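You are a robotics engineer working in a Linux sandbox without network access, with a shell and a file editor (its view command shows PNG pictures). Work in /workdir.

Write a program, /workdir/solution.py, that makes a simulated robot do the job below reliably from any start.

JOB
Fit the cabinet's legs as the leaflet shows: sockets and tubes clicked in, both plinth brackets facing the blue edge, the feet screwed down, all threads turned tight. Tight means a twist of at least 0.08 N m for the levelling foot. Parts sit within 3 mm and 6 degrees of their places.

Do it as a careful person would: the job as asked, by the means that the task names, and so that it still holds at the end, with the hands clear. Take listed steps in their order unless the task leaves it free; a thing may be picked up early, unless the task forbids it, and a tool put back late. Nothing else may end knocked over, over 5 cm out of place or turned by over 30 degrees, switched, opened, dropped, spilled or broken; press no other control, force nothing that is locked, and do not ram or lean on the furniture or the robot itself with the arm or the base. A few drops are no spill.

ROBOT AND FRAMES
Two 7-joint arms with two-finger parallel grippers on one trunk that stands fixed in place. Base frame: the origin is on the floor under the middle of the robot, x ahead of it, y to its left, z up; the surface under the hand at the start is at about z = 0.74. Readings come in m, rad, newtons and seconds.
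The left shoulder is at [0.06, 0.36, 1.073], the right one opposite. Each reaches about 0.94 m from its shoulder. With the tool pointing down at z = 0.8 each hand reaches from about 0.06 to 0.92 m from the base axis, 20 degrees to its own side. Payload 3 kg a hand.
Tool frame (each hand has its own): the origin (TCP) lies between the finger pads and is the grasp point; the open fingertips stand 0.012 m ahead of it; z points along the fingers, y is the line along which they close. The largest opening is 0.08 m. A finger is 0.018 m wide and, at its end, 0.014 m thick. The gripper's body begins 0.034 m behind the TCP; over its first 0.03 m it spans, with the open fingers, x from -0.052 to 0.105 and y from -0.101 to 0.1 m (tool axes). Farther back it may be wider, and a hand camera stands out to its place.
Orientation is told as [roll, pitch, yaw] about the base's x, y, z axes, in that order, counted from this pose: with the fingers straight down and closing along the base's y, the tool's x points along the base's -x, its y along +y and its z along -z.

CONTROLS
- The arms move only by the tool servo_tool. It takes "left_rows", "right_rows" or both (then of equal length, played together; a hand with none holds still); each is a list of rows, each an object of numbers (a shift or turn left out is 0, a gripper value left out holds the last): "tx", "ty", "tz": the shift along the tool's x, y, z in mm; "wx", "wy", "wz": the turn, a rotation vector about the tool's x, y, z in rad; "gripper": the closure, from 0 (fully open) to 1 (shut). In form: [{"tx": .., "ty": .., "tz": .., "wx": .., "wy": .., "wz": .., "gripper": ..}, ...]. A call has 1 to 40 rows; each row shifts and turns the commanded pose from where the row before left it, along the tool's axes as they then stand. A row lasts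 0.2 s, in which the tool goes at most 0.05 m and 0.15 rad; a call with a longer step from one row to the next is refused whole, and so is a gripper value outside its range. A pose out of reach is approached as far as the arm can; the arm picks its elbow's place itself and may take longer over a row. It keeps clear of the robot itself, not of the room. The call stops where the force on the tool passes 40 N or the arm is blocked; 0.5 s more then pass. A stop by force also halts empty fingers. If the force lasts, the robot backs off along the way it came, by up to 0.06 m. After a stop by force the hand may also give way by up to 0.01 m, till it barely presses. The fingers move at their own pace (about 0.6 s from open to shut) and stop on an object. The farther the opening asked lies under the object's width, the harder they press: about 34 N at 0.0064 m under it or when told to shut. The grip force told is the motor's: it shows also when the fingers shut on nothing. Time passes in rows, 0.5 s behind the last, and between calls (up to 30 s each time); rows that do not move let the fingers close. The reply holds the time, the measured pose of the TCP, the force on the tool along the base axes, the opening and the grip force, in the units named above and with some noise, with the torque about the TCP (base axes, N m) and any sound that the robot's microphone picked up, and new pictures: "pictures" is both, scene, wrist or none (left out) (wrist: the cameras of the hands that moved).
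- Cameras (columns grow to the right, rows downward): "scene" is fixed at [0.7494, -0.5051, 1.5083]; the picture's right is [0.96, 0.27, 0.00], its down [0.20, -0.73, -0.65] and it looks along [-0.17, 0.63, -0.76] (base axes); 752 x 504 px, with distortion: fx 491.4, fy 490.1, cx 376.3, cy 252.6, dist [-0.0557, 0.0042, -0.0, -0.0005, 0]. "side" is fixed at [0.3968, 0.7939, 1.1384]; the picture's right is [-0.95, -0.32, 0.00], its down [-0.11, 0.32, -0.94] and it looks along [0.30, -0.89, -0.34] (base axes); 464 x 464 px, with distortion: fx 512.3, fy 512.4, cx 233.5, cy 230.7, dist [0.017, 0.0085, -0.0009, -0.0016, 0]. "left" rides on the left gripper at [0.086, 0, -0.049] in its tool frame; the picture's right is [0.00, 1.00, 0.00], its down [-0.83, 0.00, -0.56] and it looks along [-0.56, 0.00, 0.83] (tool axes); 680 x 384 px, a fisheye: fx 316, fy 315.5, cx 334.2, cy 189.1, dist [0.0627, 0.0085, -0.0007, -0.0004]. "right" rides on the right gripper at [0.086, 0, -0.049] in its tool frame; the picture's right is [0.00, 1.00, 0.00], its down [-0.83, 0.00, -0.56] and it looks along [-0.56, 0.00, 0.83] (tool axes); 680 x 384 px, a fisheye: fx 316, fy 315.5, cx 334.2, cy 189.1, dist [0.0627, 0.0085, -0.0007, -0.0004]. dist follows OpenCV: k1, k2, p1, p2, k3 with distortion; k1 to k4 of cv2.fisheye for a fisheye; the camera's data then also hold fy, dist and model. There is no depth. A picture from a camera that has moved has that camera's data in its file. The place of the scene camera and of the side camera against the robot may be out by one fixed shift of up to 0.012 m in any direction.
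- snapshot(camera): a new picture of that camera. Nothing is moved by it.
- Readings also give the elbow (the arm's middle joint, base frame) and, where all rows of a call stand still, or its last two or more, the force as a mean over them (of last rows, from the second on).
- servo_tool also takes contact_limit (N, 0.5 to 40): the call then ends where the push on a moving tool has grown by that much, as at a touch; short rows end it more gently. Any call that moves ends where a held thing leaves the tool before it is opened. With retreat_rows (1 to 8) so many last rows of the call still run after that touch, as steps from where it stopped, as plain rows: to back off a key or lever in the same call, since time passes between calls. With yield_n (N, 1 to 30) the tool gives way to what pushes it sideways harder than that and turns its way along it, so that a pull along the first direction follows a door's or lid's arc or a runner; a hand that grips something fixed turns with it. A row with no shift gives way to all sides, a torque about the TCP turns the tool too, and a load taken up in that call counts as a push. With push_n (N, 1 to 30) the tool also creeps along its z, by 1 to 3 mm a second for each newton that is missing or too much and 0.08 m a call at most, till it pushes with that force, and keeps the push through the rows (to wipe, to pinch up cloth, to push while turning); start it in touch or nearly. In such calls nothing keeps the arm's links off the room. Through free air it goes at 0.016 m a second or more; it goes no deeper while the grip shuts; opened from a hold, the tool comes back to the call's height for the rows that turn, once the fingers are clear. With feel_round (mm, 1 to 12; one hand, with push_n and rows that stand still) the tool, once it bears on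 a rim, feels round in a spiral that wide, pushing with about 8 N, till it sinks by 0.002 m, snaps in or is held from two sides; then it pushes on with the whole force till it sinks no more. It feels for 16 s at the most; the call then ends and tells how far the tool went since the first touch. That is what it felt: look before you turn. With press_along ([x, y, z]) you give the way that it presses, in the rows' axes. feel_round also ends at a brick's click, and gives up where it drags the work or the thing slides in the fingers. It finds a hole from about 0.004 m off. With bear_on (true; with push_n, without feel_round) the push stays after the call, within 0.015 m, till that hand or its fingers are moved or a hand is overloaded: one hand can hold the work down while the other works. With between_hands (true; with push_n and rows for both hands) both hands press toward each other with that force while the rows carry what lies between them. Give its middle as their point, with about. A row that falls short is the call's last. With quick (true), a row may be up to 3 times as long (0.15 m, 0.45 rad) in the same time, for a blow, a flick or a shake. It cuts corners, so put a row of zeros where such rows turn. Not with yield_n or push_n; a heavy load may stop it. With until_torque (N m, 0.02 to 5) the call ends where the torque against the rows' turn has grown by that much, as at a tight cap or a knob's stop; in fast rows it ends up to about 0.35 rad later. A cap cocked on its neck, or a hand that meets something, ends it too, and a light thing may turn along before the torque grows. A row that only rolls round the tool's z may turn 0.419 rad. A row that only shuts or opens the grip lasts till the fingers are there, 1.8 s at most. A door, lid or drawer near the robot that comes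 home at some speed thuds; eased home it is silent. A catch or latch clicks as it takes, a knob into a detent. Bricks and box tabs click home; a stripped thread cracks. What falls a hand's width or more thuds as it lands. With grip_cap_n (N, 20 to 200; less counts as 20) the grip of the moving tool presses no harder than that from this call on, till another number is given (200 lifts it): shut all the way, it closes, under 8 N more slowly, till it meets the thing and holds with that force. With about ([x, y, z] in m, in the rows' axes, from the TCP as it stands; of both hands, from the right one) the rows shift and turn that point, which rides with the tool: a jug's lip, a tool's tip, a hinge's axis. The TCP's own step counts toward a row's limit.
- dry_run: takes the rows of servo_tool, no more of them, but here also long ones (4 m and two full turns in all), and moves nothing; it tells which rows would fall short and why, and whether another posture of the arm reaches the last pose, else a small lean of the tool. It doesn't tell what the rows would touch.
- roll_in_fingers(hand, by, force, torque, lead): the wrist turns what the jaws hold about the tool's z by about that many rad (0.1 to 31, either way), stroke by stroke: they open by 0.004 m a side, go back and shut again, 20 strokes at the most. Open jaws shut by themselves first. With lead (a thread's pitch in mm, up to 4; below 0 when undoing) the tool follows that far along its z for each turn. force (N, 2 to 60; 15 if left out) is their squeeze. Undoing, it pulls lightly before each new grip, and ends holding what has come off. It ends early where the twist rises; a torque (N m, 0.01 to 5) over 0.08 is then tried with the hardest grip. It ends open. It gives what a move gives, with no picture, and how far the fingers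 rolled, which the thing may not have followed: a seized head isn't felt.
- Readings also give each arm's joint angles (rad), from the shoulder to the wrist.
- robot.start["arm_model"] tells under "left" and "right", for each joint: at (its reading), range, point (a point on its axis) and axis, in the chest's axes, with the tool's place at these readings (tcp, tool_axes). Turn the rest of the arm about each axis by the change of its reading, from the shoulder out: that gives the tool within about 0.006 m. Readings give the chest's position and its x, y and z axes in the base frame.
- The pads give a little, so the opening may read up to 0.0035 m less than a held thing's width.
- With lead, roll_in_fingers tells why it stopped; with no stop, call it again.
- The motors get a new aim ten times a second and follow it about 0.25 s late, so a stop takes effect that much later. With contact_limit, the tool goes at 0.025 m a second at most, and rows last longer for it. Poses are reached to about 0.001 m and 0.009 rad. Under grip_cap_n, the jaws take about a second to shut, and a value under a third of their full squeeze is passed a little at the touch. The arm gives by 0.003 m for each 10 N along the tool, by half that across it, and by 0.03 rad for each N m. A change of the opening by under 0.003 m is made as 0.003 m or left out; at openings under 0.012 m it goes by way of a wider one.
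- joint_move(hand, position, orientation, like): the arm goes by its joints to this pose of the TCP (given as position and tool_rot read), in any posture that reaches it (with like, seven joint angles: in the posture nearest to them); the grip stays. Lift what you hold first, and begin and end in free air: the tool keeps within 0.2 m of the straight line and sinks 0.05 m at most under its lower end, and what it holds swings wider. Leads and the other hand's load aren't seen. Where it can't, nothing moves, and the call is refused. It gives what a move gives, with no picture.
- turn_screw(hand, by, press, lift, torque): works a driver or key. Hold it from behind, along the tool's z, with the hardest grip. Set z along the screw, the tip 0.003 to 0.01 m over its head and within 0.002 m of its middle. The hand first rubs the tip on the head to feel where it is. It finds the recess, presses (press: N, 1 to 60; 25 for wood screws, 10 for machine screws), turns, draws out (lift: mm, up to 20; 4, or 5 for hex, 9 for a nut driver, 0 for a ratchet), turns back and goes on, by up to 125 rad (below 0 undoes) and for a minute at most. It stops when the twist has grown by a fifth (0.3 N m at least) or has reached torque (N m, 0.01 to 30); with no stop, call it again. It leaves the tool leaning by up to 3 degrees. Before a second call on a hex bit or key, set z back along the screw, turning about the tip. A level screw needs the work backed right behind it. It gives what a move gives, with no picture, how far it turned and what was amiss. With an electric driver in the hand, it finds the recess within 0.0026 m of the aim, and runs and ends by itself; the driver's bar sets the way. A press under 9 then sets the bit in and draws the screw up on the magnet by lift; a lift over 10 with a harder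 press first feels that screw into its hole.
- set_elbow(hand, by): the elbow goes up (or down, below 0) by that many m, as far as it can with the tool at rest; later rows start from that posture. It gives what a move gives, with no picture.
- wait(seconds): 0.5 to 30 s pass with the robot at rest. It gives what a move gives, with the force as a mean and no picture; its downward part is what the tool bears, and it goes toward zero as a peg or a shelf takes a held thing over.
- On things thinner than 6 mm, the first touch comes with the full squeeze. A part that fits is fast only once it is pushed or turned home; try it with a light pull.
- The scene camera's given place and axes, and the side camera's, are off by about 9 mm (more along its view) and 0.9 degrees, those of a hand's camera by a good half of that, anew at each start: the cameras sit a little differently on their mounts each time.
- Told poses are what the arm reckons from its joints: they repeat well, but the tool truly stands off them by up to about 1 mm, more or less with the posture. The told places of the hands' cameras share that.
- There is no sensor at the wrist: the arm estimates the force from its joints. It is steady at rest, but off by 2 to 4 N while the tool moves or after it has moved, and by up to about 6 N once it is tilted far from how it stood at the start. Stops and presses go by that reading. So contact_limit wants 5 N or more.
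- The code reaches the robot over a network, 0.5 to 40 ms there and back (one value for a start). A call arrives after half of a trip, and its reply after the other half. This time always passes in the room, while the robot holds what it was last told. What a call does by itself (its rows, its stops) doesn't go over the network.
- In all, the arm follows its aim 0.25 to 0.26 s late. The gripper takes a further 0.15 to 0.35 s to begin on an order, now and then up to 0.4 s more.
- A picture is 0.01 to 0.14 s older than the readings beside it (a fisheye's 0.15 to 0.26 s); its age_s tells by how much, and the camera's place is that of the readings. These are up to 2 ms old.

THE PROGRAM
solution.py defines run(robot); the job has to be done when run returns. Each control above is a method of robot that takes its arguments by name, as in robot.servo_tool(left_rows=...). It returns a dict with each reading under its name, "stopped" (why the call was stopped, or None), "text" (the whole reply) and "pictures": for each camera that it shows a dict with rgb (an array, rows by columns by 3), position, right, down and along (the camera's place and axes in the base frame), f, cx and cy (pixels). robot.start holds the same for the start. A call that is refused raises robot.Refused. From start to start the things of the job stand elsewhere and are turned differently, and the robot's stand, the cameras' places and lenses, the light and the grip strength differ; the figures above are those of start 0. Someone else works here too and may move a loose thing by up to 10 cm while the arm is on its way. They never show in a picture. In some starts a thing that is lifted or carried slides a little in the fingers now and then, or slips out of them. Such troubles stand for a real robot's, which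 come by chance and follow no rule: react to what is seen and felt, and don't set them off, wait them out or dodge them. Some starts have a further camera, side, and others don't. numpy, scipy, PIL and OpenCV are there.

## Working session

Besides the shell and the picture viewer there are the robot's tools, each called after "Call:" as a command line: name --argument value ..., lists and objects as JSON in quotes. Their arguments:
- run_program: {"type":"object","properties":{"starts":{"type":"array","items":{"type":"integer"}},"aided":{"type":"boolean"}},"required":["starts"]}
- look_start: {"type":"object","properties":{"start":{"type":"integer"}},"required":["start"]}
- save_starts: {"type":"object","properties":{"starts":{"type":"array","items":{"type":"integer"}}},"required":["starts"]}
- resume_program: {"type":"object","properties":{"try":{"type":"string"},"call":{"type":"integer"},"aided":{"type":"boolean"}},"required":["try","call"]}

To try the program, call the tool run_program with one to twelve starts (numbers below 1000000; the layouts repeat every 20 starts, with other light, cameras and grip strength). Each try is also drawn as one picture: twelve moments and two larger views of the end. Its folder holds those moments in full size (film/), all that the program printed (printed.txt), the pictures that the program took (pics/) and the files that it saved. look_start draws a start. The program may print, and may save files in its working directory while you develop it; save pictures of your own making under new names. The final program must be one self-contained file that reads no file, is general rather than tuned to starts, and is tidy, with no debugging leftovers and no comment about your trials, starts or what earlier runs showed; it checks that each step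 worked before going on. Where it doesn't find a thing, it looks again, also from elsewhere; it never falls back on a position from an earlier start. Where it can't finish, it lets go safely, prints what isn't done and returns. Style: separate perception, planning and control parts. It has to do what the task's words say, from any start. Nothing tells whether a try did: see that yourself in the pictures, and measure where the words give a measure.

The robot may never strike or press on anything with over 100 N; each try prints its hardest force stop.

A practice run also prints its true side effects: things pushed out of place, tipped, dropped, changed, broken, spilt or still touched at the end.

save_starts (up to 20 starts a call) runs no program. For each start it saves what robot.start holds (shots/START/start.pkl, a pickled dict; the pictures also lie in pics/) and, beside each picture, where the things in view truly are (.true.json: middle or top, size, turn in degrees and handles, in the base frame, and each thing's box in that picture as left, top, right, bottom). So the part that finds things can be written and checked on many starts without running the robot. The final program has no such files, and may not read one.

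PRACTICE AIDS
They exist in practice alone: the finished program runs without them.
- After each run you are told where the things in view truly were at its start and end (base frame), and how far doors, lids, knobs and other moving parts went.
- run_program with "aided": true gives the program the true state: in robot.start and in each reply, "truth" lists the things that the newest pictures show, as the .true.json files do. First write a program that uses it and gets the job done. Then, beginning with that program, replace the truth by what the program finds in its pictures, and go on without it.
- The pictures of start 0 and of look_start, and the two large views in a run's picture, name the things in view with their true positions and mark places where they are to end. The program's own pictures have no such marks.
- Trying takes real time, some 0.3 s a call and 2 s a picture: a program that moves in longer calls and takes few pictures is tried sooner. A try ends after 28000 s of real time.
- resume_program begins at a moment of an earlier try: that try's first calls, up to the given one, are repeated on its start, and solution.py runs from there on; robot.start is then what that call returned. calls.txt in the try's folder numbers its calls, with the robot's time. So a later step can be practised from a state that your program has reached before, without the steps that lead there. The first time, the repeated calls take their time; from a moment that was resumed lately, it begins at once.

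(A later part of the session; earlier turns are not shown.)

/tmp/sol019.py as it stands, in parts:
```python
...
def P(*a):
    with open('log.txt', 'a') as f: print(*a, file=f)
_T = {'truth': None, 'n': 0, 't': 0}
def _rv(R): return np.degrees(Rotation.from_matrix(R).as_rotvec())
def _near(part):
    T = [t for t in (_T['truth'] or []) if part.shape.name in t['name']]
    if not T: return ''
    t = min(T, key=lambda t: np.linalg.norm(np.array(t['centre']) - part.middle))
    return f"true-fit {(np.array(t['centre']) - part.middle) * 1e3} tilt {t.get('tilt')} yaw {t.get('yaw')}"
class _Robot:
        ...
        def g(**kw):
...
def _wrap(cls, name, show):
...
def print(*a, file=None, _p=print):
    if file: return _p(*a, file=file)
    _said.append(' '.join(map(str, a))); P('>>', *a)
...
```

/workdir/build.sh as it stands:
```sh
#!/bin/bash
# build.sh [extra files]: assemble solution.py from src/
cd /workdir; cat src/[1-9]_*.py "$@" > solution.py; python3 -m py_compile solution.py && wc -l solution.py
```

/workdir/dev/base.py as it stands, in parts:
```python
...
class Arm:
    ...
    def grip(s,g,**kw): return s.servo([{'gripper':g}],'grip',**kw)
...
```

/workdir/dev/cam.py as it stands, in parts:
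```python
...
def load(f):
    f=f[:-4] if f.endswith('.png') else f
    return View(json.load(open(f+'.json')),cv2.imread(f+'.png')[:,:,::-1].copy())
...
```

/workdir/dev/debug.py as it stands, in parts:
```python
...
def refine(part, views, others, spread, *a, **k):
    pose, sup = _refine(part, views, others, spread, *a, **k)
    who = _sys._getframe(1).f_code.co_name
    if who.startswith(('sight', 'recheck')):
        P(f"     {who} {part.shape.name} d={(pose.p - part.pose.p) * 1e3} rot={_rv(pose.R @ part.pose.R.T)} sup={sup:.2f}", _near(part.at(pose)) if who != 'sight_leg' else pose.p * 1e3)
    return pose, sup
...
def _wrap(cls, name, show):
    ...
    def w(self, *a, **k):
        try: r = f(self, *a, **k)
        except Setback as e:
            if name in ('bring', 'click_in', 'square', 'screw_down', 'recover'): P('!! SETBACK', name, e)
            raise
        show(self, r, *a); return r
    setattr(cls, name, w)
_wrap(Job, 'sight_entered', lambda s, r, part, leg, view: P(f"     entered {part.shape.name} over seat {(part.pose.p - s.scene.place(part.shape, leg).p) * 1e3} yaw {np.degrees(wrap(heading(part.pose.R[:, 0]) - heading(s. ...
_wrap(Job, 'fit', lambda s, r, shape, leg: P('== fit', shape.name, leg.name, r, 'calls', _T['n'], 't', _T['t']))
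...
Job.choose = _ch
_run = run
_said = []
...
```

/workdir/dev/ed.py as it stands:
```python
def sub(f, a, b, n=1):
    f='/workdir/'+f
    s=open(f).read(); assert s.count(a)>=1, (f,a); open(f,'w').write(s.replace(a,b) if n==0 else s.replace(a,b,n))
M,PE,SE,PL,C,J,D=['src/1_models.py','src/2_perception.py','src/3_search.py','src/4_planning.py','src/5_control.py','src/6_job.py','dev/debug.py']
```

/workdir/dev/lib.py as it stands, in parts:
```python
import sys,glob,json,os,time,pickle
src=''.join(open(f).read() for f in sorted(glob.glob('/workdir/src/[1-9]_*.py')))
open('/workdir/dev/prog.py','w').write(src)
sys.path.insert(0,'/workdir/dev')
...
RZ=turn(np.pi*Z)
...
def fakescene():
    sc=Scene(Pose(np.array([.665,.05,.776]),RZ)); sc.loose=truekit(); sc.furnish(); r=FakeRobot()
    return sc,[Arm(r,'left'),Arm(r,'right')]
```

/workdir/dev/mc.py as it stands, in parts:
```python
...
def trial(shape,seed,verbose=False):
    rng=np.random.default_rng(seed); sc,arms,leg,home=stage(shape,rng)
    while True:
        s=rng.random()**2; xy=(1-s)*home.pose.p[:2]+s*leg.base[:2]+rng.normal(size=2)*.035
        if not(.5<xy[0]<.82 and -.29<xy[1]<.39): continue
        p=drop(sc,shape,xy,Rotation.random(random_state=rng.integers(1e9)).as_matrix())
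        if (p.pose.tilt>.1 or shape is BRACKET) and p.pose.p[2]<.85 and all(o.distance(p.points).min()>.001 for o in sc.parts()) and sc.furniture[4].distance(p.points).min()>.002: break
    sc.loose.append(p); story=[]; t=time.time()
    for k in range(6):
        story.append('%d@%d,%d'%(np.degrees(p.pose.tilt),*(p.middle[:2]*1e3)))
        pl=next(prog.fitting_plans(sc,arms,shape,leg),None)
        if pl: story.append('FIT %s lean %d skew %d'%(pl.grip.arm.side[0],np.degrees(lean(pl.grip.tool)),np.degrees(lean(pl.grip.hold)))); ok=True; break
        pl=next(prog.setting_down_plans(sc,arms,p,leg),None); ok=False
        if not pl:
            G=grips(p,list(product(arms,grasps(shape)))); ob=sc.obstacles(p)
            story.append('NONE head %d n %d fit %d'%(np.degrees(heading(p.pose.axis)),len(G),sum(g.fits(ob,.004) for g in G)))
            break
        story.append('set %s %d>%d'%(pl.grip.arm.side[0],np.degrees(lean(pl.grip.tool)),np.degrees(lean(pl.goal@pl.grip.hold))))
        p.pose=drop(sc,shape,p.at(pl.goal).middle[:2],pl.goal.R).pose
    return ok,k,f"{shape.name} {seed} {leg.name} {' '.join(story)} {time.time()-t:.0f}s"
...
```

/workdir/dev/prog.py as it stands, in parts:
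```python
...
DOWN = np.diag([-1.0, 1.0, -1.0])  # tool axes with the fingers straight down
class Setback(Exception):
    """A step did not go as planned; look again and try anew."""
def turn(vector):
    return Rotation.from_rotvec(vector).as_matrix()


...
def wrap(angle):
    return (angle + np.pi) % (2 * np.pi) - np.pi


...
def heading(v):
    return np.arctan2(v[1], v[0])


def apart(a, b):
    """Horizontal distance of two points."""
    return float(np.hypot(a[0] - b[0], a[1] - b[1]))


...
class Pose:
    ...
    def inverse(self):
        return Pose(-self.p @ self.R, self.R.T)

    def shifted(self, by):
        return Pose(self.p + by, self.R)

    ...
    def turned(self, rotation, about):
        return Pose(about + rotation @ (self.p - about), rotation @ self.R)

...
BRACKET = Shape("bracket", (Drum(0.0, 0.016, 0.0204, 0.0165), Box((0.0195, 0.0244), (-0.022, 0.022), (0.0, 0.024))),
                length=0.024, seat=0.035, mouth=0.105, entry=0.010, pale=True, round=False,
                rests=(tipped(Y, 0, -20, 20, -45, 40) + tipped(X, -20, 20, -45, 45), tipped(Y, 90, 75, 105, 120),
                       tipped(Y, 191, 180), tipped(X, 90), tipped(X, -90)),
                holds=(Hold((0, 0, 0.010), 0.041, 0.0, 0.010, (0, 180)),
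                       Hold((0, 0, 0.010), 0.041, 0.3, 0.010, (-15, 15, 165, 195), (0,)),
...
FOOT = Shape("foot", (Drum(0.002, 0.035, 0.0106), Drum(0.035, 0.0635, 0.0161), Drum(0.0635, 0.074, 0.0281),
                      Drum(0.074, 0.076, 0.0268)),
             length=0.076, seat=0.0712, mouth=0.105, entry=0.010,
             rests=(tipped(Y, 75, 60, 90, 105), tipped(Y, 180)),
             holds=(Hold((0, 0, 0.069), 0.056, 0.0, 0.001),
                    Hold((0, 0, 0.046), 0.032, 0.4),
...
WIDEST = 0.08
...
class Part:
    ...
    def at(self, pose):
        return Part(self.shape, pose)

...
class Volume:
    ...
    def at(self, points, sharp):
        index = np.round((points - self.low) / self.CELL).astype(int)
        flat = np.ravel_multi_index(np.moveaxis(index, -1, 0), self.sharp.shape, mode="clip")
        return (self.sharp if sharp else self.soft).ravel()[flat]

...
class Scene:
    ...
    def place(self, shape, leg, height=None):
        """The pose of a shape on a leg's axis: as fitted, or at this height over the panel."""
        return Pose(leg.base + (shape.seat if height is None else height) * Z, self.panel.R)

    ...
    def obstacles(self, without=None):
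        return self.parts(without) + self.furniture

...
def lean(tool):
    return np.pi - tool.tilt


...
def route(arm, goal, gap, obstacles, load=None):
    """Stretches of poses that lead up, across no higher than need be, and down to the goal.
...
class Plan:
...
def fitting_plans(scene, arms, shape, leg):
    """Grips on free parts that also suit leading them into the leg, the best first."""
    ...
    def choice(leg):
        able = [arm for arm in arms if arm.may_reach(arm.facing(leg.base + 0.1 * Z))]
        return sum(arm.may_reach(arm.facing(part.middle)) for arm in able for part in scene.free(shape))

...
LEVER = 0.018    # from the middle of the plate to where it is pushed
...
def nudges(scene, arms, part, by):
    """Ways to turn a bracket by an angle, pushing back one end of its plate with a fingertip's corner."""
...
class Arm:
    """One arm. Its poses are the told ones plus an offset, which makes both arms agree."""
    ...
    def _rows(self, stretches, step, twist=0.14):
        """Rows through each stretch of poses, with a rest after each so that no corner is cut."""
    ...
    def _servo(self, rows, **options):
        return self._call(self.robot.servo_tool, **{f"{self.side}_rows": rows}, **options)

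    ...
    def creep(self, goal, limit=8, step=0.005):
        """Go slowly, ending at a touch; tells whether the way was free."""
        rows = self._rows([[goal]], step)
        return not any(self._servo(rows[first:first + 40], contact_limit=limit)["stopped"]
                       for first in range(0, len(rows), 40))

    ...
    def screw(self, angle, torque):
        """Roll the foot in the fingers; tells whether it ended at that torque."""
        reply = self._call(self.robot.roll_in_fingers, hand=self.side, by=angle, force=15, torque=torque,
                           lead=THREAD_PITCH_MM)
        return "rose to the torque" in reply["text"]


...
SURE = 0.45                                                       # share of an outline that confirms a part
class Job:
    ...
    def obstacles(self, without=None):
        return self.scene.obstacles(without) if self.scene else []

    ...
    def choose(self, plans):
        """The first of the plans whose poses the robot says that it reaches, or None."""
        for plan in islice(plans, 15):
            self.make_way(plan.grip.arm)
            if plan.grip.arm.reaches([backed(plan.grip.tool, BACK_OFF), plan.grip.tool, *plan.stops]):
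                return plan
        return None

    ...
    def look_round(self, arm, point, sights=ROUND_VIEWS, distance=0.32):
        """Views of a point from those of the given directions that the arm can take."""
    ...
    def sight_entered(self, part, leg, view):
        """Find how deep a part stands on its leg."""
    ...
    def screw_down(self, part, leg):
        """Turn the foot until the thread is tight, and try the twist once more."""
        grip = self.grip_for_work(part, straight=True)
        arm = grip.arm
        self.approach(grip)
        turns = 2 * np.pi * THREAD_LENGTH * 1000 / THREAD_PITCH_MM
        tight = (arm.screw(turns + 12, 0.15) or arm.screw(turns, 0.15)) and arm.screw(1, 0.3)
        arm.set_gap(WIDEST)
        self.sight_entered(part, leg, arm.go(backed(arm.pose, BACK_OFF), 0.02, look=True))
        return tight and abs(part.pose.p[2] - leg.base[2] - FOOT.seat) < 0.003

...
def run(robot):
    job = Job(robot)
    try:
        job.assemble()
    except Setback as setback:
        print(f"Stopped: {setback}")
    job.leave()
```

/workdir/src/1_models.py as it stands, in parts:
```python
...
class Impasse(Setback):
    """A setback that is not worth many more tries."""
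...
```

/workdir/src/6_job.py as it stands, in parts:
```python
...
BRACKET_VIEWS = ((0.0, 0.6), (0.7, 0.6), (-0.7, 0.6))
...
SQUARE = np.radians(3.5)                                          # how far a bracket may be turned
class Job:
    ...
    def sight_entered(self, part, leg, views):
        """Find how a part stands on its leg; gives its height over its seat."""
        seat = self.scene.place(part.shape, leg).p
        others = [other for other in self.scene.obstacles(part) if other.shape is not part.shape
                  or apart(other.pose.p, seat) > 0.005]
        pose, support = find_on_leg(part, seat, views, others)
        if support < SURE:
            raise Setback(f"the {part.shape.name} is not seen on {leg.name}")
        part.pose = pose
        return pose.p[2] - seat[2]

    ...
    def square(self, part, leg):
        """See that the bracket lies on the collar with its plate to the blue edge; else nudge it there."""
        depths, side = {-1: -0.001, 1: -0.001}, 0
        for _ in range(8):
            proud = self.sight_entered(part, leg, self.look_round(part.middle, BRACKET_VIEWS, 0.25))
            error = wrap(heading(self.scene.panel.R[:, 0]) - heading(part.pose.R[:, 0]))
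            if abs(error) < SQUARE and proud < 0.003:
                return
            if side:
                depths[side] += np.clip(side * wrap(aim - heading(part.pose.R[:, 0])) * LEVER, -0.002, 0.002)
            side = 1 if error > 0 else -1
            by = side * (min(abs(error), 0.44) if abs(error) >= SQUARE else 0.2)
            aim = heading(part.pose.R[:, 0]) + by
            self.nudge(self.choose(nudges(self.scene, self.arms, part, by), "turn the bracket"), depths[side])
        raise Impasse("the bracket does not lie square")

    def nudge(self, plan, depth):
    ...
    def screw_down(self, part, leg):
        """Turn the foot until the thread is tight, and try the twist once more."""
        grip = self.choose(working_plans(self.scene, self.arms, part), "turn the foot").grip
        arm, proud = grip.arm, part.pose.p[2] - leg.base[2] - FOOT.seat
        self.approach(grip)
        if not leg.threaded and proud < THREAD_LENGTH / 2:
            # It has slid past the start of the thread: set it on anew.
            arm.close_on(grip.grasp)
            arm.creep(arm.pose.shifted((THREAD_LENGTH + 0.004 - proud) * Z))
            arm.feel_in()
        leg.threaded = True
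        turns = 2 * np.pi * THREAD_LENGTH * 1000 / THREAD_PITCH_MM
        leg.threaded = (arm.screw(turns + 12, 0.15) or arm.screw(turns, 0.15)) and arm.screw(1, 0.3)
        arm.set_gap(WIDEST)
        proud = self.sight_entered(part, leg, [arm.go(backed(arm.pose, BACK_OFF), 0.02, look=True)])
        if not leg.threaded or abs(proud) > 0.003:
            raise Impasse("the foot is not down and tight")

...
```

```bash
cd /workdir && cat > /tmp/e2.py <<'EOF'
import sys; sys.path.insert(0,'/workdir/dev')
from ed import *
sub(J,'''        others = [other for other in self.scene.obstacles(part) if other.shape is not part.shape
                  or apart(other.pose.p, seat) > 0.005]
        pose, support = find_on_leg(part, seat, views, others)
''','''        pose, support = find_on_leg(part, seat, views, self.scene.obstacles(part))
''')
s=open('/workdir/'+J).read()
a=s.index("        depths, side = {-1"); b=s.index('        raise Impasse("the bracket does not lie square")')
s=s[:a]+'''        def measure():
            height = self.sight_entered(part, leg, self.look_round(part.middle, BRACKET_VIEWS, 0.25))
            return height, wrap(heading(self.scene.panel.R[:, 0]) - heading(part.pose.R[:, 0]))

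        depths = {-1: -0.001, 1: -0.001}  # how far past the planned end the push goes, for each way round
        proud, error = measure()
        for _ in range(8):
            if abs(error) < SQUARE and proud < 0.003:
                return
            side = 1 if error > 0 else -1
            by = side * (min(abs(error), 0.44) if abs(error) >= SQUARE else 0.2)
            self.nudge(self.choose(nudges(self.scene, self.arms, part, by), "turn the bracket"), depths[side])
            expected, (proud, error) = error - by, measure()
            depths[side] += np.clip(side * wrap(error - expected) * LEVER, -0.002, 0.002)
'''+s[b:]
open('/workdir/'+J,'w').write(s)
sub(J,'''        leg.threaded = (arm.screw(turns + 12''','''        tight = (arm.screw(turns + 12''')
sub(J,'''        if not leg.threaded or abs(proud) > 0.003:
''','''        if not tight or abs(proud) > 0.003:
            leg.threaded = tight
''')
# debug
sub(D,"if who.startswith(('sight', 'recheck')):","if who.startswith(('sight', 'recheck')):")
sub(D,"if name in ('bring', 'click_in', 'square', 'screw_down', 'recover'): P('!! SETBACK', name, e)\n            raise","raise")
s=open('/workdir/'+D).read()
a=s.index("_wrap(Job, 'sight_entered'"); b=s.index("_run = run")
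s=s[:a]+'''_wrap(Job, 'sight_entered', lambda s, r, part, leg, views: P(f"     entered {part.shape.name} n={len(views)} sup={_T.get('sup', 0):.2f} over seat {(part.pose.p - s.scene.place(part.shape, leg).p) * 1e3} yaw {np.degrees(wrap(heading(part.pose.R[:, 0]) - heading(s.scene.panel.R[:, 0]))):.1f}", _near(part)))
_wrap(Job, 'fit', lambda s, r, shape, leg: P('== fit', shape.name, leg.name, shape in leg.fitted, 'owed', s.clicks_owed, 'calls', _T['n'], 't', _T['t']))
_fol = find_on_leg
def find_on_leg(*a):
    r = _fol(*a); _T['sup'] = r[1]
    if r[1] < SURE: P('     find_on_leg sup %.2f' % r[1])
    return r
_choose = Job.choose
def _ch(self, plans, purpose):
    t = _time.time(); r = _choose(self, plans, purpose); g = getattr(r, 'grip', None)
    if g: P('  plan', 'FIT' if r.enters else 'SET' if r.goal else 'work', purpose, f'{_time.time() - t:.1f}s', g.arm.side, g.part.middle * 1e3, 'tilt %.0f lean %.0f skew %.0f w %.0f' % (*np.degrees([g.guise.tilt, lean(g.tool), lean(g.hold)]), g.grasp.width * 1e3),
            '-> %s tilt %.0f lean %.0f' % (r.goal.p * 1e3, np.degrees(r.goal.tilt), np.degrees(lean(r.goal @ g.hold))) if r.goal and not r.enters else '')
    else: P('  plan nudge', f'{_time.time() - t:.1f}s', r.arm.side, 'gap', r.gap, 'lean %.0f' % np.degrees(lean(r.tool)))
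    return r
Job.choose = _ch
'''+s[b:]
open('/workdir/'+D,'w').write(s)
sub('dev/mc.py',"prog.fitting_plans(sc,arms,shape,leg)","prog.fitting_plans(sc,arms,[p],leg)")
EOF
python3 /tmp/e2.py
cat > dev/faults.py <<'EOF'


# ---------------- development fault injection (not part of the final file) ----------------
_F = {'rng': None, 'drops': {}}
DROP, SLIDE, MOST, TILT, YAW = 0.3, 0.15, 1, 0.15, 0.5
_carry, _pick, _init, _rd, _sh = Job.carry, Job.pick, Job.__init__, Job.run_down, Job.sight_hold
def _finit(self, robot):
    _F['rng'] = np.random.default_rng(int(abs(robot.start['pictures']['left']['f']) * 1e3 + np.asarray(robot.start['pictures']['left']['rgb']).sum()) + SEED); _init(self, robot)
def _fpick(self, grip):
    _pick(self, grip); rng = _F['rng']; grip.fresh = True; grip.tilted = False
    if rng.random() < SLIDE:
        d = Pose(np.array([rng.uniform(-.002, .002), 0, rng.uniform(-.005, .005)]), turn(rng.uniform(-.15, .15) * Y))
        grip.hold = grip.hold @ d; P('## FAULT slide', d.p * 1e3, _rv(d.R))
    elif grip.part.shape is FOOT and rng.random() < TILT:
        grip.hold = grip.hold @ Pose(0 * Z, turn(0.065 * Y)); grip.tilted = True; P('## FAULT tilt')
def _fsh(self, grip, view):
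    return grip.part.at(view.tool @ grip.hold.inverse()) if grip.tilted else _sh(self, grip, view)
def _frd(self, grip, axes, leg):
    rng = _F['rng']; _rd(self, grip, axes, leg)
    if rng.random() < YAW:
        a = rng.choice([-1, 1]) * rng.uniform(0.09, 0.6); arm = grip.arm
        P('## FAULT yaw %.0f' % np.degrees(a))
        arm.creep(arm.pose.turned(turn(a * Z), leg.base), 12)
        grip.hold = Pose(0 * Z, turn(a * Z)) @ grip.hold
def _fcarry(self, grip, goal):
    rng, arm, shape = _F['rng'], grip.arm, grip.part.shape
    if getattr(grip, 'fresh', False) and _F['drops'].get(shape, 0) < MOST and rng.random() < DROP * (1 + (shape is BRACKET)):
        _F['drops'][shape] = _F['drops'].get(shape, 0) + 1
        way = route(arm, goal @ grip.hold, grip.grasp.width, self.obstacles(), grip.part.at(grip.hold.inverse()))
        rows = arm._rows(way, 0.04); k = int(len(rows) * rng.random() ** 1.5)
        rows = rows[:k + 2]; rows[k] = dict(rows[k], gripper=1 - min(WIDEST, grip.grasp.width + 0.008) / WIDEST)
        P('## FAULT drop', shape.name, k)
        arm._servo(rows + [{}] * 3); arm._servo([{'gripper': 1.0}]); arm.holding = False
        r = arm.robot.snapshot(camera='scene')
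        if r.get('truth'):
            P('## truth', [(np.round(t['centre'], 3).tolist(), t.get('tilt'), t.get('yaw')) for t in r['truth'] if shape.name in t['name']])
        raise Setback('the part slipped out of the fingers')
    grip.fresh = False
    return _carry(self, grip, goal)
Job.carry, Job.pick, Job.__init__, Job.run_down, Job.sight_hold = _fcarry, _fpick, _finit, _frd, _fsh
SEED = 0
EOF
cat > dev/story.sh <<'EOF'
#!/bin/bash
# story.sh run starts...
r=$1; shift
for s in "$@"; do echo "--- $s"; awk '/plan FIT|FAULT drop|^>>/{on=1} on' /workdir/runs/${r}_start$s/log.txt | grep -E "^>>|^## (FAULT (drop|tilt|yaw))|plan SET|plan nudge|found|False|owed [^0]|pop|plan .*lean [1-9]|plan .* w [0-9] |entered bracket n=[23]|Trace|Error" | cut -c1-${W:-170}; done
EOF
cd dev && cat > t19.py <<'EOF'
# dry plumbing test of the job against a kinematic stub with perception bypassed
from lib import *
import prog
class Stub:
    class Refused(Exception): pass
    def __init__(s):
        s.start=pickle.load(open('/workdir/shots/0/start.pkl','rb')); s.r=dict(s.start); s.n=0; s.width=None
        s.pose={k:Pose(np.array(s.r[k+'_position']),Rotation.from_euler('xyz',s.r[k+'_tool_rot']).as_matrix()@DOWN) for k in('left','right')}
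    def dry_run(s,**k): assert 0<len(list(k.values())[0])<=40; return {'text':'every row is in reach'}
    def servo_tool(s,**k):
        s.n+=1; side='left' if 'left_rows' in k else 'right'; rows=k[side+'_rows']; assert 0<len(rows)<=40
        p=s.pose[side]; s.r['heard']=None
        for r in rows:
            d=np.array([r.get(a,0) for a in('tx','ty','tz','wx','wy','wz')]); assert np.linalg.norm(d[:3])<=50 and np.linalg.norm(d[3:])<=.15,d
            p=p@Pose(d[:3]/1e3,turn(d[3:]))
            if 'gripper' in r: s.r[side+'_finger_gap']=max(.08*(1-r['gripper']),s.width or 0)
        if 'feel_round' in k: p=p.shifted(-.016*Z)
        elif 'push_n' in k: p=p.shifted(-.03*Z); s.r['heard']='snap'
        s.pose[side]=p; s.r[side+'_position']=p.p; s.r[side+'_tool_rot']=Rotation.from_matrix(p.R@DOWN).as_euler('xyz'); s.r['stopped']=None
        return s.r
    def roll_in_fingers(s,**k): s.r['text']='rose to the torque'; return s.r
R=Stub(); J=prog.Job
def survey(self): self.scene=fakescene()[0]
J.survey=survey
prog.refine=lambda part,*a,**k:(part.pose,1.0)
yaw=[.3,0,0,0,0,-.2,0]
prog.find_on_leg=lambda part,seat,v,o:(Pose(seat,turn((yaw.pop(0) if part.shape is BRACKET and len(v)>1 and yaw else 0)*Z)@RZ),1.0)
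co=Arm.close_on
def close(self,g): R.width=g.least; co(self,g); R.width=None
Arm.close_on=close
t=time.time(); prog.run(R); print(R.n,time.time()-t)
EOF
OMP_NUM_THREADS=1 python3 t19.py
```

```text
All four legs are fitted.
225 2.800737142562866
```

```bash
cd /workdir && ./build.sh dev/debug.py dev/faults.py && cd dev && (V=1 OMP_NUM_THREADS=1 nohup python3 mc.py b 40 > /tmp/mc_b.txt 2>&1 &)
```

```text
1935 solution.py
```

Call:
run_program --starts '[100,101,102,103,104,105]' --aided true

```text
start 100: the program ran to its end; ended at 1127 s after 339 calls; force stops 0; side effects: none; picture: runs/023_start100/film.png
truly, at the start (base frame, m): plinth bracket middle [0.788, 0.308, 0.77], turned -90.0 degrees; plinth bracket middle [0.788, -0.208, 0.77], turned -90.0 degrees; leg socket middle [0.54, 0.263, 0.783], turned -90.0 degrees; leg socket middle [0.63, 0.263, 0.783], turned -90.0 degrees; leg socket middle [0.54, 0.353, 0.783], turned -90.0 degrees; leg socket middle [0.63, 0.353, 0.783], turned -90.0 degrees; leg tube middle [0.715, 0.263, 0.808], turned -90.0 degrees; leg tube middle [0.715, 0.353, 0.808], turned -90.0 degrees; leg tube middle [0.715, -0.163, 0.808], turned -90.0 degrees; leg tube middle [0.715, -0.253, 0.808], turned -90.0 degrees; levelling foot middle [0.54, -0.163, 0.796], turned -90.0 degrees; levelling foot middle [0.63, -0.163, 0.796], turned -90.0 degrees; levelling foot middle [0.54, -0.253, 0.796], turned -90.0 degrees; levelling foot middle [0.63, -0.253, 0.796], turned -90.0 degrees; cabinet floor panel middle [0.665, 0.05, 0.767], turned -90.0 degrees; cabinet legs board middle [0.66, 0.05, 0.76], turned -90.0 degrees
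truly, at the end (base frame, m): plinth bracket middle [0.573, 0.15, 0.823], turned -90.0 degrees; plinth bracket middle [0.572, -0.05, 0.823], turned -90.0 degrees; leg socket middle [0.754, -0.051, 0.787], turned -90.0 degrees; leg socket middle [0.574, -0.05, 0.788], turned -150.0 degrees; leg socket middle [0.575, 0.15, 0.788], turned -91.0 degrees; leg socket middle [0.755, 0.149, 0.788], turned -105.0 degrees; leg tube middle [0.755, 0.149, 0.831], turned -91.0 degrees; leg tube middle [0.575, 0.15, 0.831], turned -88.0 degrees; leg tube middle [0.754, -0.051, 0.831], turned -90.0 degrees; leg tube middle [0.574, -0.05, 0.831], turned -86.0 degrees; levelling foot middle [0.755, 0.149, 0.885], turned -60.0 degrees; levelling foot middle [0.754, -0.051, 0.885], turned -102.0 degrees; levelling foot middle [0.574, -0.05, 0.885], turned -89.0 degrees; levelling foot middle [0.575, 0.15, 0.885], turned -86.0 degrees
2 setbacks; All four legs are fitted.

start 101: the program ran to its end; ended at 8100 s after 2004 calls; force stops 3, the hardest at 47 N; side effects: none; picture: runs/023_start101/film.png
truly, at the start (base frame, m): plinth bracket middle [0.788, 0.308, 0.77], turned -90.0 degrees; plinth bracket middle [0.788, -0.208, 0.77], turned -90.0 degrees; leg socket middle [0.54, 0.263, 0.783], turned -90.0 degrees; leg socket middle [0.63, 0.263, 0.783], turned -90.0 degrees; leg socket middle [0.54, 0.353, 0.783], turned -90.0 degrees; leg socket middle [0.63, 0.353, 0.783], turned -90.0 degrees; leg tube middle [0.715, 0.263, 0.808], turned -90.0 degrees; leg tube middle [0.715, 0.353, 0.808], turned -90.0 degrees; leg tube middle [0.715, -0.163, 0.808], turned -90.0 degrees; leg tube middle [0.715, -0.253, 0.808], turned -90.0 degrees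; levelling foot middle [0.54, -0.163, 0.796], turned -90.0 degrees; levelling foot middle [0.63, -0.163, 0.796], turned -90.0 degrees; levelling foot middle [0.54, -0.253, 0.796], turned -90.0 degrees; levelling foot middle [0.63, -0.253, 0.796], turned -90.0 degrees; cabinet floor panel middle [0.665, 0.05, 0.767], turned -90.0 degrees; cabinet legs board middle [0.66, 0.05, 0.76], turned -90.0 degrees
truly, at the end (base frame, m): plinth bracket middle [0.573, -0.05, 0.823], turned -89.0 degrees; plinth bracket middle [0.697, -0.183, 0.778], turned 170.0 degrees; leg socket middle [0.755, -0.05, 0.788], turned -74.0 degrees; leg socket middle [0.575, -0.05, 0.788], turned -151.0 degrees; leg socket middle [0.576, 0.15, 0.787], turned -90.0 degrees; leg socket middle [0.756, 0.15, 0.788], turned -105.0 degrees; leg tube middle [0.756, 0.15, 0.831], turned -90.0 degrees; leg tube middle [0.575, -0.05, 0.831], turned -106.0 degrees; leg tube middle [0.755, -0.05, 0.831], turned -89.0 degrees; leg tube middle [0.675, -0.123, 0.785], turned -126.0 degrees; levelling foot middle [0.756, 0.15, 0.885], turned -72.0 degrees; levelling foot middle [0.575, -0.05, 0.885], turned -37.0 degrees; levelling foot middle [0.755, -0.05, 0.885], turned -89.0 degrees; levelling foot middle [0.898, -0.249, 0.778], turned -109.0 degrees
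30 setbacks; Not done: tube on leg 2, bracket on leg 2, foot on leg 2

start 102: the program ran to its end; ended at 6735 s after 1659 calls; force stops 1, the hardest at 40 N; side effects: none; picture: runs/023_start102/film.png
truly, at the start (base frame, m): plinth bracket middle [0.788, 0.308, 0.77], turned -90.0 degrees; plinth bracket middle [0.788, -0.208, 0.77], turned -90.0 degrees; leg socket middle [0.54, 0.263, 0.783], turned -90.0 degrees; leg socket middle [0.63, 0.263, 0.783], turned -90.0 degrees; leg socket middle [0.54, 0.353, 0.783], turned -90.0 degrees; leg socket middle [0.63, 0.353, 0.783], turned -90.0 degrees; leg tube middle [0.715, 0.263, 0.808], turned -90.0 degrees; leg tube middle [0.715, 0.353, 0.808], turned -90.0 degrees; leg tube middle [0.715, -0.163, 0.808], turned -90.0 degrees; leg tube middle [0.715, -0.253, 0.808], turned -90.0 degrees; levelling foot middle [0.54, -0.163, 0.796], turned -90.0 degrees; levelling foot middle [0.63, -0.163, 0.796], turned -90.0 degrees; levelling foot middle [0.54, -0.253, 0.796], turned -90.0 degrees; levelling foot middle [0.63, -0.253, 0.796], turned -90.0 degrees; cabinet floor panel middle [0.665, 0.05, 0.767], turned -90.0 degrees; cabinet legs board middle [0.66, 0.05, 0.76], turned -90.0 degrees
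truly, at the end (base frame, m): plinth bracket middle [0.758, 0.246, 0.77], turned -96.0 degrees; plinth bracket middle [0.559, -0.117, 0.782], turned -62.0 degrees; leg socket middle [0.755, -0.051, 0.788], turned -124.0 degrees; leg socket middle [0.575, -0.05, 0.788], turned -150.0 degrees; leg socket middle [0.575, 0.15, 0.788], turned -90.0 degrees; leg socket middle [0.755, 0.149, 0.788], turned -105.0 degrees; leg tube middle [0.755, 0.149, 0.831], turned -88.0 degrees; leg tube middle [0.575, 0.15, 0.831], turned -90.0 degrees; leg tube middle [0.755, -0.051, 0.831], turned -86.0 degrees; leg tube middle [0.575, -0.05, 0.831], turned -83.0 degrees; levelling foot middle [0.755, 0.149, 0.885], turned -73.0 degrees; levelling foot middle [0.755, -0.051, 0.885], turned -145.0 degrees; levelling foot middle [0.54, -0.253, 0.796], turned -90.0 degrees; levelling foot middle [0.63, -0.253, 0.796], turned -90.0 degrees
17 setbacks; Not done: bracket on leg 1, foot on leg 1, bracket on leg 2, foot on leg 2

start 103: the program ran to its end; ended at 2454 s after 736 calls; force stops 0; side effects: none; picture: runs/023_start103/film.png
truly, at the start (base frame, m): plinth bracket middle [0.788, 0.308, 0.77], turned -90.0 degrees; plinth bracket middle [0.788, -0.208, 0.77], turned -90.0 degrees; leg socket middle [0.54, 0.263, 0.783], turned -90.0 degrees; leg socket middle [0.63, 0.263, 0.783], turned -90.0 degrees; leg socket middle [0.54, 0.353, 0.783], turned -90.0 degrees; leg socket middle [0.63, 0.353, 0.783], turned -90.0 degrees; leg tube middle [0.715, 0.263, 0.808], turned -90.0 degrees; leg tube middle [0.715, 0.353, 0.808], turned -90.0 degrees; leg tube middle [0.715, -0.163, 0.808], turned -90.0 degrees; leg tube middle [0.715, -0.253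, 0.808], turned -90.0 degrees; levelling foot middle [0.54, -0.163, 0.796], turned -90.0 degrees; levelling foot middle [0.63, -0.163, 0.796], turned -90.0 degrees; levelling foot middle [0.54, -0.253, 0.796], turned -90.0 degrees; levelling foot middle [0.63, -0.253, 0.796], turned -90.0 degrees; cabinet floor panel middle [0.665, 0.05, 0.767], turned -90.0 degrees; cabinet legs board middle [0.66, 0.05, 0.76], turned -90.0 degrees
truly, at the end (base frame, m): plinth bracket middle [0.768, 0.25, 0.77], turned -76.0 degrees; plinth bracket middle [0.633, -0.097, 0.788], turned -91.0 degrees; leg socket middle [0.754, -0.051, 0.788], turned -90.0 degrees; leg socket middle [0.574, -0.05, 0.788], turned 107.0 degrees; leg socket middle [0.575, 0.15, 0.787], turned -90.0 degrees; leg socket middle [0.755, 0.149, 0.788], turned -105.0 degrees; leg tube middle [0.755, 0.149, 0.831], turned -92.0 degrees; leg tube middle [0.575, 0.15, 0.831], turned -90.0 degrees; leg tube middle [0.754, -0.051, 0.831], turned -90.0 degrees; leg tube middle [0.574, -0.05, 0.831], turned -91.0 degrees; levelling foot middle [0.755, 0.149, 0.885], turned -75.0 degrees; levelling foot middle [0.63, -0.163, 0.796], turned -90.0 degrees; levelling foot middle [0.754, -0.051, 0.885], turned -31.0 degrees; levelling foot middle [0.63, -0.253, 0.796], turned -90.0 degrees
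18 setbacks; Not done: bracket on leg 1, foot on leg 1, bracket on leg 2, foot on leg 2

start 104: the program ran to its end; ended at 1147 s after 398 calls; force stops 0; side effects: none; picture: runs/023_start104/film.png
truly, at the start (base frame, m): plinth bracket middle [0.788, 0.308, 0.77], turned -90.0 degrees; plinth bracket middle [0.788, -0.208, 0.77], turned -90.0 degrees; leg socket middle [0.54, 0.263, 0.783], turned -90.0 degrees; leg socket middle [0.63, 0.263, 0.783], turned -90.0 degrees; leg socket middle [0.54, 0.353, 0.783], turned -90.0 degrees; leg socket middle [0.63, 0.353, 0.783], turned -90.0 degrees; leg tube middle [0.715, 0.263, 0.808], turned -90.0 degrees; leg tube middle [0.715, 0.353, 0.808], turned -90.0 degrees; leg tube middle [0.715, -0.163, 0.808], turned -90.0 degrees; leg tube middle [0.715, -0.253, 0.808], turned -90.0 degrees; levelling foot middle [0.54, -0.163, 0.796], turned -90.0 degrees; levelling foot middle [0.63, -0.163, 0.796], turned -90.0 degrees; levelling foot middle [0.54, -0.253, 0.796], turned -90.0 degrees; levelling foot middle [0.63, -0.253, 0.796], turned -90.0 degrees; cabinet floor panel middle [0.665, 0.05, 0.767], turned -90.0 degrees; cabinet legs board middle [0.66, 0.05, 0.76], turned -90.0 degrees
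truly, at the end (base frame, m): plinth bracket middle [0.572, 0.15, 0.823], turned -90.0 degrees; plinth bracket middle [0.572, -0.049, 0.823], turned -90.0 degrees; leg socket middle [0.754, -0.05, 0.787], turned -90.0 degrees; leg socket middle [0.574, -0.05, 0.788], turned -154.0 degrees; leg socket middle [0.575, 0.15, 0.788], turned -90.0 degrees; leg socket middle [0.682, 0.301, 0.782], turned -112.0 degrees; leg tube middle [0.575, 0.15, 0.831], turned -89.0 degrees; leg tube middle [0.715, 0.353, 0.808], turned -90.0 degrees; leg tube middle [0.754, -0.05, 0.831], turned -89.0 degrees; leg tube middle [0.574, -0.05, 0.831], turned -84.0 degrees; levelling foot middle [0.754, -0.05, 0.885], turned -88.0 degrees; levelling foot middle [0.575, 0.15, 0.885], turned -41.0 degrees; levelling foot middle [0.574, -0.05, 0.885], turned -86.0 degrees; levelling foot middle [0.63, -0.253, 0.796], turned -90.0 degrees
10 setbacks; Not done: socket on leg 4, tube on leg 4, foot on leg 4

start 105: the program ran to its end; ended at 7506 s after 2262 calls; force stops 0; side effects: legs foot2 on the floor; picture: runs/023_start105/film.png
truly, at the start (base frame, m): plinth bracket middle [0.788, 0.308, 0.77], turned -90.0 degrees; plinth bracket middle [0.788, -0.208, 0.77], turned -90.0 degrees; leg socket middle [0.54, 0.263, 0.783], turned -90.0 degrees; leg socket middle [0.63, 0.263, 0.783], turned -90.0 degrees; leg socket middle [0.54, 0.353, 0.783], turned -90.0 degrees; leg socket middle [0.63, 0.353, 0.783], turned -90.0 degrees; leg tube middle [0.715, 0.263, 0.808], turned -90.0 degrees; leg tube middle [0.715, 0.353, 0.808], turned -90.0 degrees; leg tube middle [0.715, -0.163, 0.808], turned -90.0 degrees; leg tube middle [0.715, -0.253, 0.808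], turned -90.0 degrees; levelling foot middle [0.54, -0.163, 0.796], turned -90.0 degrees; levelling foot middle [0.63, -0.163, 0.796], turned -90.0 degrees; levelling foot middle [0.54, -0.253, 0.796], turned -90.0 degrees; levelling foot middle [0.63, -0.253, 0.796], turned -90.0 degrees; cabinet floor panel middle [0.665, 0.05, 0.767], turned -90.0 degrees; cabinet legs board middle [0.66, 0.05, 0.76], turned -90.0 degrees
truly, at the end (base frame, m): plinth bracket middle [0.574, 0.151, 0.823], turned -88.0 degrees; plinth bracket middle [0.573, -0.049, 0.823], turned -92.0 degrees; leg socket middle [0.755, -0.051, 0.788], turned -90.0 degrees; leg socket middle [0.575, -0.05, 0.788], turned -151.0 degrees; leg socket middle [0.576, 0.15, 0.788], turned -90.0 degrees; leg socket middle [0.756, 0.149, 0.788], turned -103.0 degrees; leg tube middle [0.756, 0.149, 0.831], turned -92.0 degrees; leg tube middle [0.576, 0.15, 0.831], turned -89.0 degrees; leg tube middle [0.755, -0.051, 0.831], turned -88.0 degrees; leg tube middle [0.575, -0.05, 0.831], turned -84.0 degrees; levelling foot middle [0.756, 0.149, 0.885], turned -72.0 degrees; levelling foot middle [0.755, -0.051, 0.885], turned -144.0 degrees; levelling foot middle [0.183, -0.038, 0.066], turned 124.0 degrees; levelling foot middle [0.575, -0.05, 0.885], turned -89.0 degrees
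18 setbacks; Not done: foot on leg 2
```

```bash
cd /workdir; W=190 dev/story.sh 023 100 101 | head -120
```

```text
--- 100
## FAULT drop socket 0
>> socket on leg 2: the part slipped out of the fingers
     found socket [541.1 354.3 758.5] tilt 0 true-fit [-1.1 -0.3  1. ] tilt 0 yaw -90.0
## FAULT drop bracket 0
>> bracket on leg 1: the part slipped out of the fingers
     found bracket [ 793.6 -205.2  756.4] tilt 0 true-fit [-2.6 -0.8  1.6] tilt 0 yaw -89.0
     entered bracket n=3 sup=0.86 over seat [-0.5 -0.2 -0.1] yaw -0.4 true-fit [-2.9 -0.8  1.6] tilt 0 yaw -90.0
     entered bracket n=3 sup=0.81 over seat [-0.8  0.   0.1] yaw -0.2 true-fit [-3.5 -0.9  1.3] tilt 0 yaw -90.0
## FAULT tilt
## FAULT tilt
## FAULT tilt
     entered bracket n=3 sup=0.79 over seat [-0.5  0.1 -0.1] yaw -0.9 true-fit [-2.5 -1.1  1.6] tilt 0 yaw -90.0
     entered bracket n=3 sup=0.72 over seat [ 0.  -0.   0.6] yaw -0.4 true-fit [-3.1 -1.   0.9] tilt 0 yaw -90.0
>> All four legs are fitted.
--- 101
## FAULT drop socket 12
>> socket on leg 3: the part slipped out of the fingers
     found socket [755.6 -50.7 772.9] tilt 10 true-fit [-1.   0.6  1. ] tilt 9 yaw -90.0
  plan work press the socket 1.1s right [757.  -54.6 796. ] tilt 10 lean 10 skew 0 w 40 
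>> socket on leg 3: the socket does not go home
## FAULT drop tube 12
>> tube on leg 1: the part slipped out of the fingers
     found tube [ 713.7 -151.5  770.9] tilt 76 true-fit [-0.2  2.3  2.1] tilt 103 yaw -125.0
>> tube on leg 2: no way to take a tube
     found tube [ 713.4 -150.8  772.3] tilt 77 true-fit [0.  1.1 1.6] tilt 103 yaw -125.0
>> tube on leg 2: no way to take a tube
     found tube [ 713.3 -151.2  772.8] tilt 77 true-fit [0.  1.5 0.9] tilt 103 yaw -125.0
>> tube on leg 2: no way to take a tube
== fit tube leg 2 False owed 1 calls 222 t 527.5
     found tube [ 712.7 -150.1  773.3] tilt 77 true-fit [0.8 0.5 0.5] tilt 103 yaw -125.0
>> tube on leg 2: no way to take a tube
     found tube [ 713.3 -151.8  772.7] tilt 80 true-fit [-0.9  0.1  3.2] tilt 103 yaw -125.0
>> tube on leg 2: no way to take a tube
     found tube [ 715.3 -152.9  770.6] tilt 75 true-fit [-2.5  3.   1.8] tilt 103 yaw -125.0
>> tube on leg 2: no way to take a tube
== fit tube leg 2 False owed 1 calls 284 t 706.4
     found tube [ 713.4 -151.9  772.5] tilt 79 true-fit [-1.1  0.2  3.3] tilt 103 yaw -125.0
## FAULT drop bracket 9
>> bracket on leg 1: the part slipped out of the fingers
## FAULT yaw 18
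     entered bracket n=3 sup=0.80 over seat [-0.4 -0.2  0.5] yaw 18.4 true-fit [-2.7 -0.   0.8] tilt 0 yaw -72.0
  plan nudge 6.7s right gap 0.08 lean 30
     entered bracket n=3 sup=0.85 over seat [-0.2 -0.8 -0.1] yaw 17.0 true-fit [-2.9  0.5  1.4] tilt 0 yaw -73.0
  plan nudge 2.3s right gap 0.08 lean 30
     entered bracket n=3 sup=0.82 over seat [ 0.1 -0.4 -0.6] yaw 18.3 true-fit [-3.1  0.1  1.9] tilt 0 yaw -71.0
  plan nudge 2.3s right gap 0.08 lean 30
     entered bracket n=3 sup=0.86 over seat [ 0.3 -1.4  0.7] yaw 12.8 true-fit [-2.4  1.1  0.6] tilt 0 yaw -77.0
  plan nudge 2.1s right gap 0.08 lean 30
     entered bracket n=3 sup=0.82 over seat [ 0.6 -1.5 -0.3] yaw 8.8 true-fit [-2.6  1.2  1.6] tilt 0 yaw -81.0
  plan nudge 2.4s right gap 0.08 lean 30
     entered bracket n=3 sup=0.83 over seat [ 0.7 -1.4 -0.1] yaw 9.9 true-fit [-2.8  1.2  1.4] tilt 0 yaw -80.0
  plan nudge 2.2s right gap 0.08 lean 30
     entered bracket n=3 sup=0.83 over seat [ 0.6 -2.1  0.1] yaw 4.4 true-fit [-2.7  0.8  1.2] tilt 0 yaw -85.0
  plan nudge 2.9s right gap 0.08 lean 30
     entered bracket n=3 sup=0.84 over seat [ 0.7 -2.  -0.4] yaw -9.9 true-fit [-2.7  1.7  1.7] tilt 0 yaw -99.0
  plan nudge 5.5s left gap 0.08 lean 30
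     entered bracket n=3 sup=0.87 over seat [ 1.3 -0.8  0.2] yaw -7.4 true-fit [-3.4  1.5  1.1] tilt 0 yaw -97.0
>> bracket on leg 1: the bracket does not lie square
     entered bracket n=3 sup=0.85 over seat [ 1.4 -0.8 -0.1] yaw -7.3 true-fit [-3.5  1.5  1.3] tilt 0 yaw -97.0
  plan nudge 2.2s left gap 0.0 lean 45
     entered bracket n=3 sup=0.86 over seat [ 1.4 -1.  -0.1] yaw -3.7 true-fit [-3.5  1.7  1.4] tilt 0 yaw -94.0
  plan nudge 1.9s left gap 0.0 lean 45
     entered bracket n=3 sup=0.85 over seat [ 1.6 -0.8 -0.1] yaw 1.3 true-fit [-3.6  1.5  1.4] tilt 0 yaw -89.0
## FAULT tilt
>> The foot goes back: the right arm fell short of its goal
     found foot [ 630.7 -164.4  757. ] tilt 0 true-fit [0.3 1.4 1. ] tilt 0 yaw -93.0
     found bracket [556.3 185.4 759.6] tilt 95 true-fit [  29.6 -235.7   64.4] tilt 0 yaw -89.0
  plan SET take a foot 22.2s left [ 630.4 -254.8  794.7] tilt 0 lean 30 skew 30 w 56 -> [513.  288.6 779.3] tilt 60 lean 30
>> foot on leg 3: the foot is not where it was
  plan SET take a foot 7.6s left [ 630.6 -255.2  794.7] tilt 0 lean 30 skew 30 w 56 -> [513.  288.6 779.3] tilt 60 lean 30
>> foot on leg 3: the foot is not where it was
  plan SET take a foot 7.6s left [ 630.5 -255.2  794.7] tilt 0 lean 30 skew 30 w 56 -> [513.  288.6 779.3] tilt 60 lean 30
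>> foot on leg 3: the foot is not where it was
  plan SET take a foot 7.4s left [ 630.3 -254.5  795.2] tilt 0 lean 30 skew 30 w 56 -> [513.  288.6 779.3] tilt 60 lean 30
>> foot on leg 3: the foot is not where it was
  plan SET take a foot 6.5s left [ 630.8 -254.8  794.6] tilt 0 lean 30 skew 30 w 56 -> [513.  288.6 779.3] tilt 60 lean 30
>> foot on leg 3: the foot is not where it was
  plan SET take a foot 7.9s left [ 631.2 -254.8  794.2] tilt 0 lean 30 skew 30 w 56 -> [513.  288.6 779.3] tilt 60 lean 30
>> foot on leg 3: the foot is not where it was
  plan SET take a foot 8.6s left [ 630.3 -255.   794.9] tilt 0 lean 30 skew 30 w 56 -> [513.  288.6 779.3] tilt 60 lean 30
>> foot on leg 3: the foot is not where it was
  plan SET take a foot 9.7s left [ 630.7 -255.1  794.8] tilt 0 lean 30 skew 30 w 56 -> [513.  288.6 779.3] tilt 60 lean 30
>> foot on leg 3: the foot is not where it was
  plan SET take a foot 8.1s left [ 630.7 -255.   794.7] tilt 0 lean 30 skew 30 w 56 -> [513.  288.6 779.3] tilt 60 lean 30
>> foot on leg 3: the foot is not where it was
  plan SET take a foot 7.4s left [ 630.6 -254.9  794.7] tilt 0 lean 30 skew 30 w 56 -> [513.  288.6 779.3] tilt 60 lean 30
>> foot on leg 3: the foot is not where it was
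  plan SET take a foot 7.5s left [ 630.5 -254.9  795.4] tilt 0 lean 30 skew 30 w 56 -> [513.  288.6 779.3] tilt 60 lean 30
## FAULT drop foot 11
>> foot on leg 3: the part slipped out of the fingers
>> The foot goes back: the right arm fell short of its goal
     found foot [ 631.4 -165.4  757.6] tilt 0 true-fit [-0.4  2.4  0.4] tilt 0 yaw -93.0
>> The foot goes back: the right arm fell short of its goal
     found foot [ 631.  -165.6  757.8] tilt 0 true-fit [-0.   1.6  0.2] tilt 0 yaw -94.0
>> The foot goes back: the right arm fell short of its goal
     found foot [ 631.2 -164.3  757.4] tilt 0 true-fit [-0.2  1.3  0.6] tilt 0 yaw -94.0
## FAULT tilt
>> The foot goes back: the right arm fell short of its goal
     found foot [ 720.7 -201.4  837.6] tilt 164 true-fit [-0.6  2.   0.9] tilt 164 yaw 172.0
  plan SET take a foot 17.8s right [ 721.2 -211.6  800.7] tilt 164 lean 59 skew 105 w 32 -> [507.9 288.6 799.2] tilt 90 lean 15
>> The foot goes back: the right arm fell short of its goal
     found foot [ 721.7 -201.8  837.5] tilt 163 true-fit [-0.8  1.7  0.9] tilt 163 yaw 171.0
  plan SET take a foot 19.8s right [ 722.  -212.7  801.1] tilt 163 lean 58 skew 105 w 32 -> [507.9 288.6 799.2] tilt 90 lean 15
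>> The foot goes back: the right arm fell short of its goal
     found foot [ 727.9 -203.7  837.4] tilt 163 true-fit [-0.8  1.1  1. ] tilt 163 yaw 168.0
  plan SET take a foot 18.1s right [ 725.  -214.3  801. ] tilt 163 lean 61 skew 105 w 32 -> [507.9 288.6 799.2] tilt 90 lean 15
>> The foot goes back: the right arm fell short of its goal
     found foot [ 729.8 -204.3  837.5] tilt 163 true-fit [-0.5  1.6  0.9] tilt 163 yaw 167.0
  plan SET take a foot 20.4s right [ 726.6 -214.6  801.1] tilt 163 lean 61 skew 105 w 32 -> [507.9 288.6 799.2] tilt 90 lean 15
## FAULT tilt
     found foot [505.5 286.  781.1] tilt 75 true-fit [-1.1  0.8  0.8] tilt 75 yaw -78.0
     found bracket [798.5  82.4 805.2] tilt 154 true-fit [-219.3 -133.5   28.6] tilt 0 yaw -89.0
== fit foot leg 3 False owed 0 calls 1955 t 7772.0
  plan FIT take a foot 16.4s left [542.3 287.1 791.5] tilt 74 lean 29 skew 45 w 56 
     entered bracket n=3 sup=0.77 over seat [-0.1 -0.1 -0. ] yaw 0.5 true-fit [-3.   0.8  1.3] tilt 0 yaw -89.0
>> Not done: tube on leg 2, bracket on leg 2, foot on leg 2
```

```bash
cd /workdir && grep -E "NONE|==" /tmp/mc_b.txt
```

```text
bracket 5 leg 2 90@640,40 NONE head 133 n 24 fit 0 0s
bracket 11 leg 2 90@779,-136 NONE head 37 n 3 fit 0 0s
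bracket 13 leg 2 90@666,194 NONE head -120 n 21 fit 0 0s
bracket 23 leg 2 90@699,161 NONE head 8 n 22 fit 0 1s
bracket 24 leg 2 0@713,-155 NONE head -130 n 34 fit 0 1s
bracket 27 leg 1 0@802,234 NONE head 39 n 31 fit 0 2s
bracket 31 leg 1 90@810,-241 NONE head -74 n 14 fit 0 2s
bracket 34 leg 2 90@716,81 NONE head -43 n 5 fit 0 1s
bracket 37 leg 1 168@649,-115 NONE head -33 n 119 fit 0 1s
bracket 39 leg 1 0@670,150 NONE head -68 n 74 fit 0 1s
== bracket 30 of 40 set-downs [ 7 14  8  1]
```

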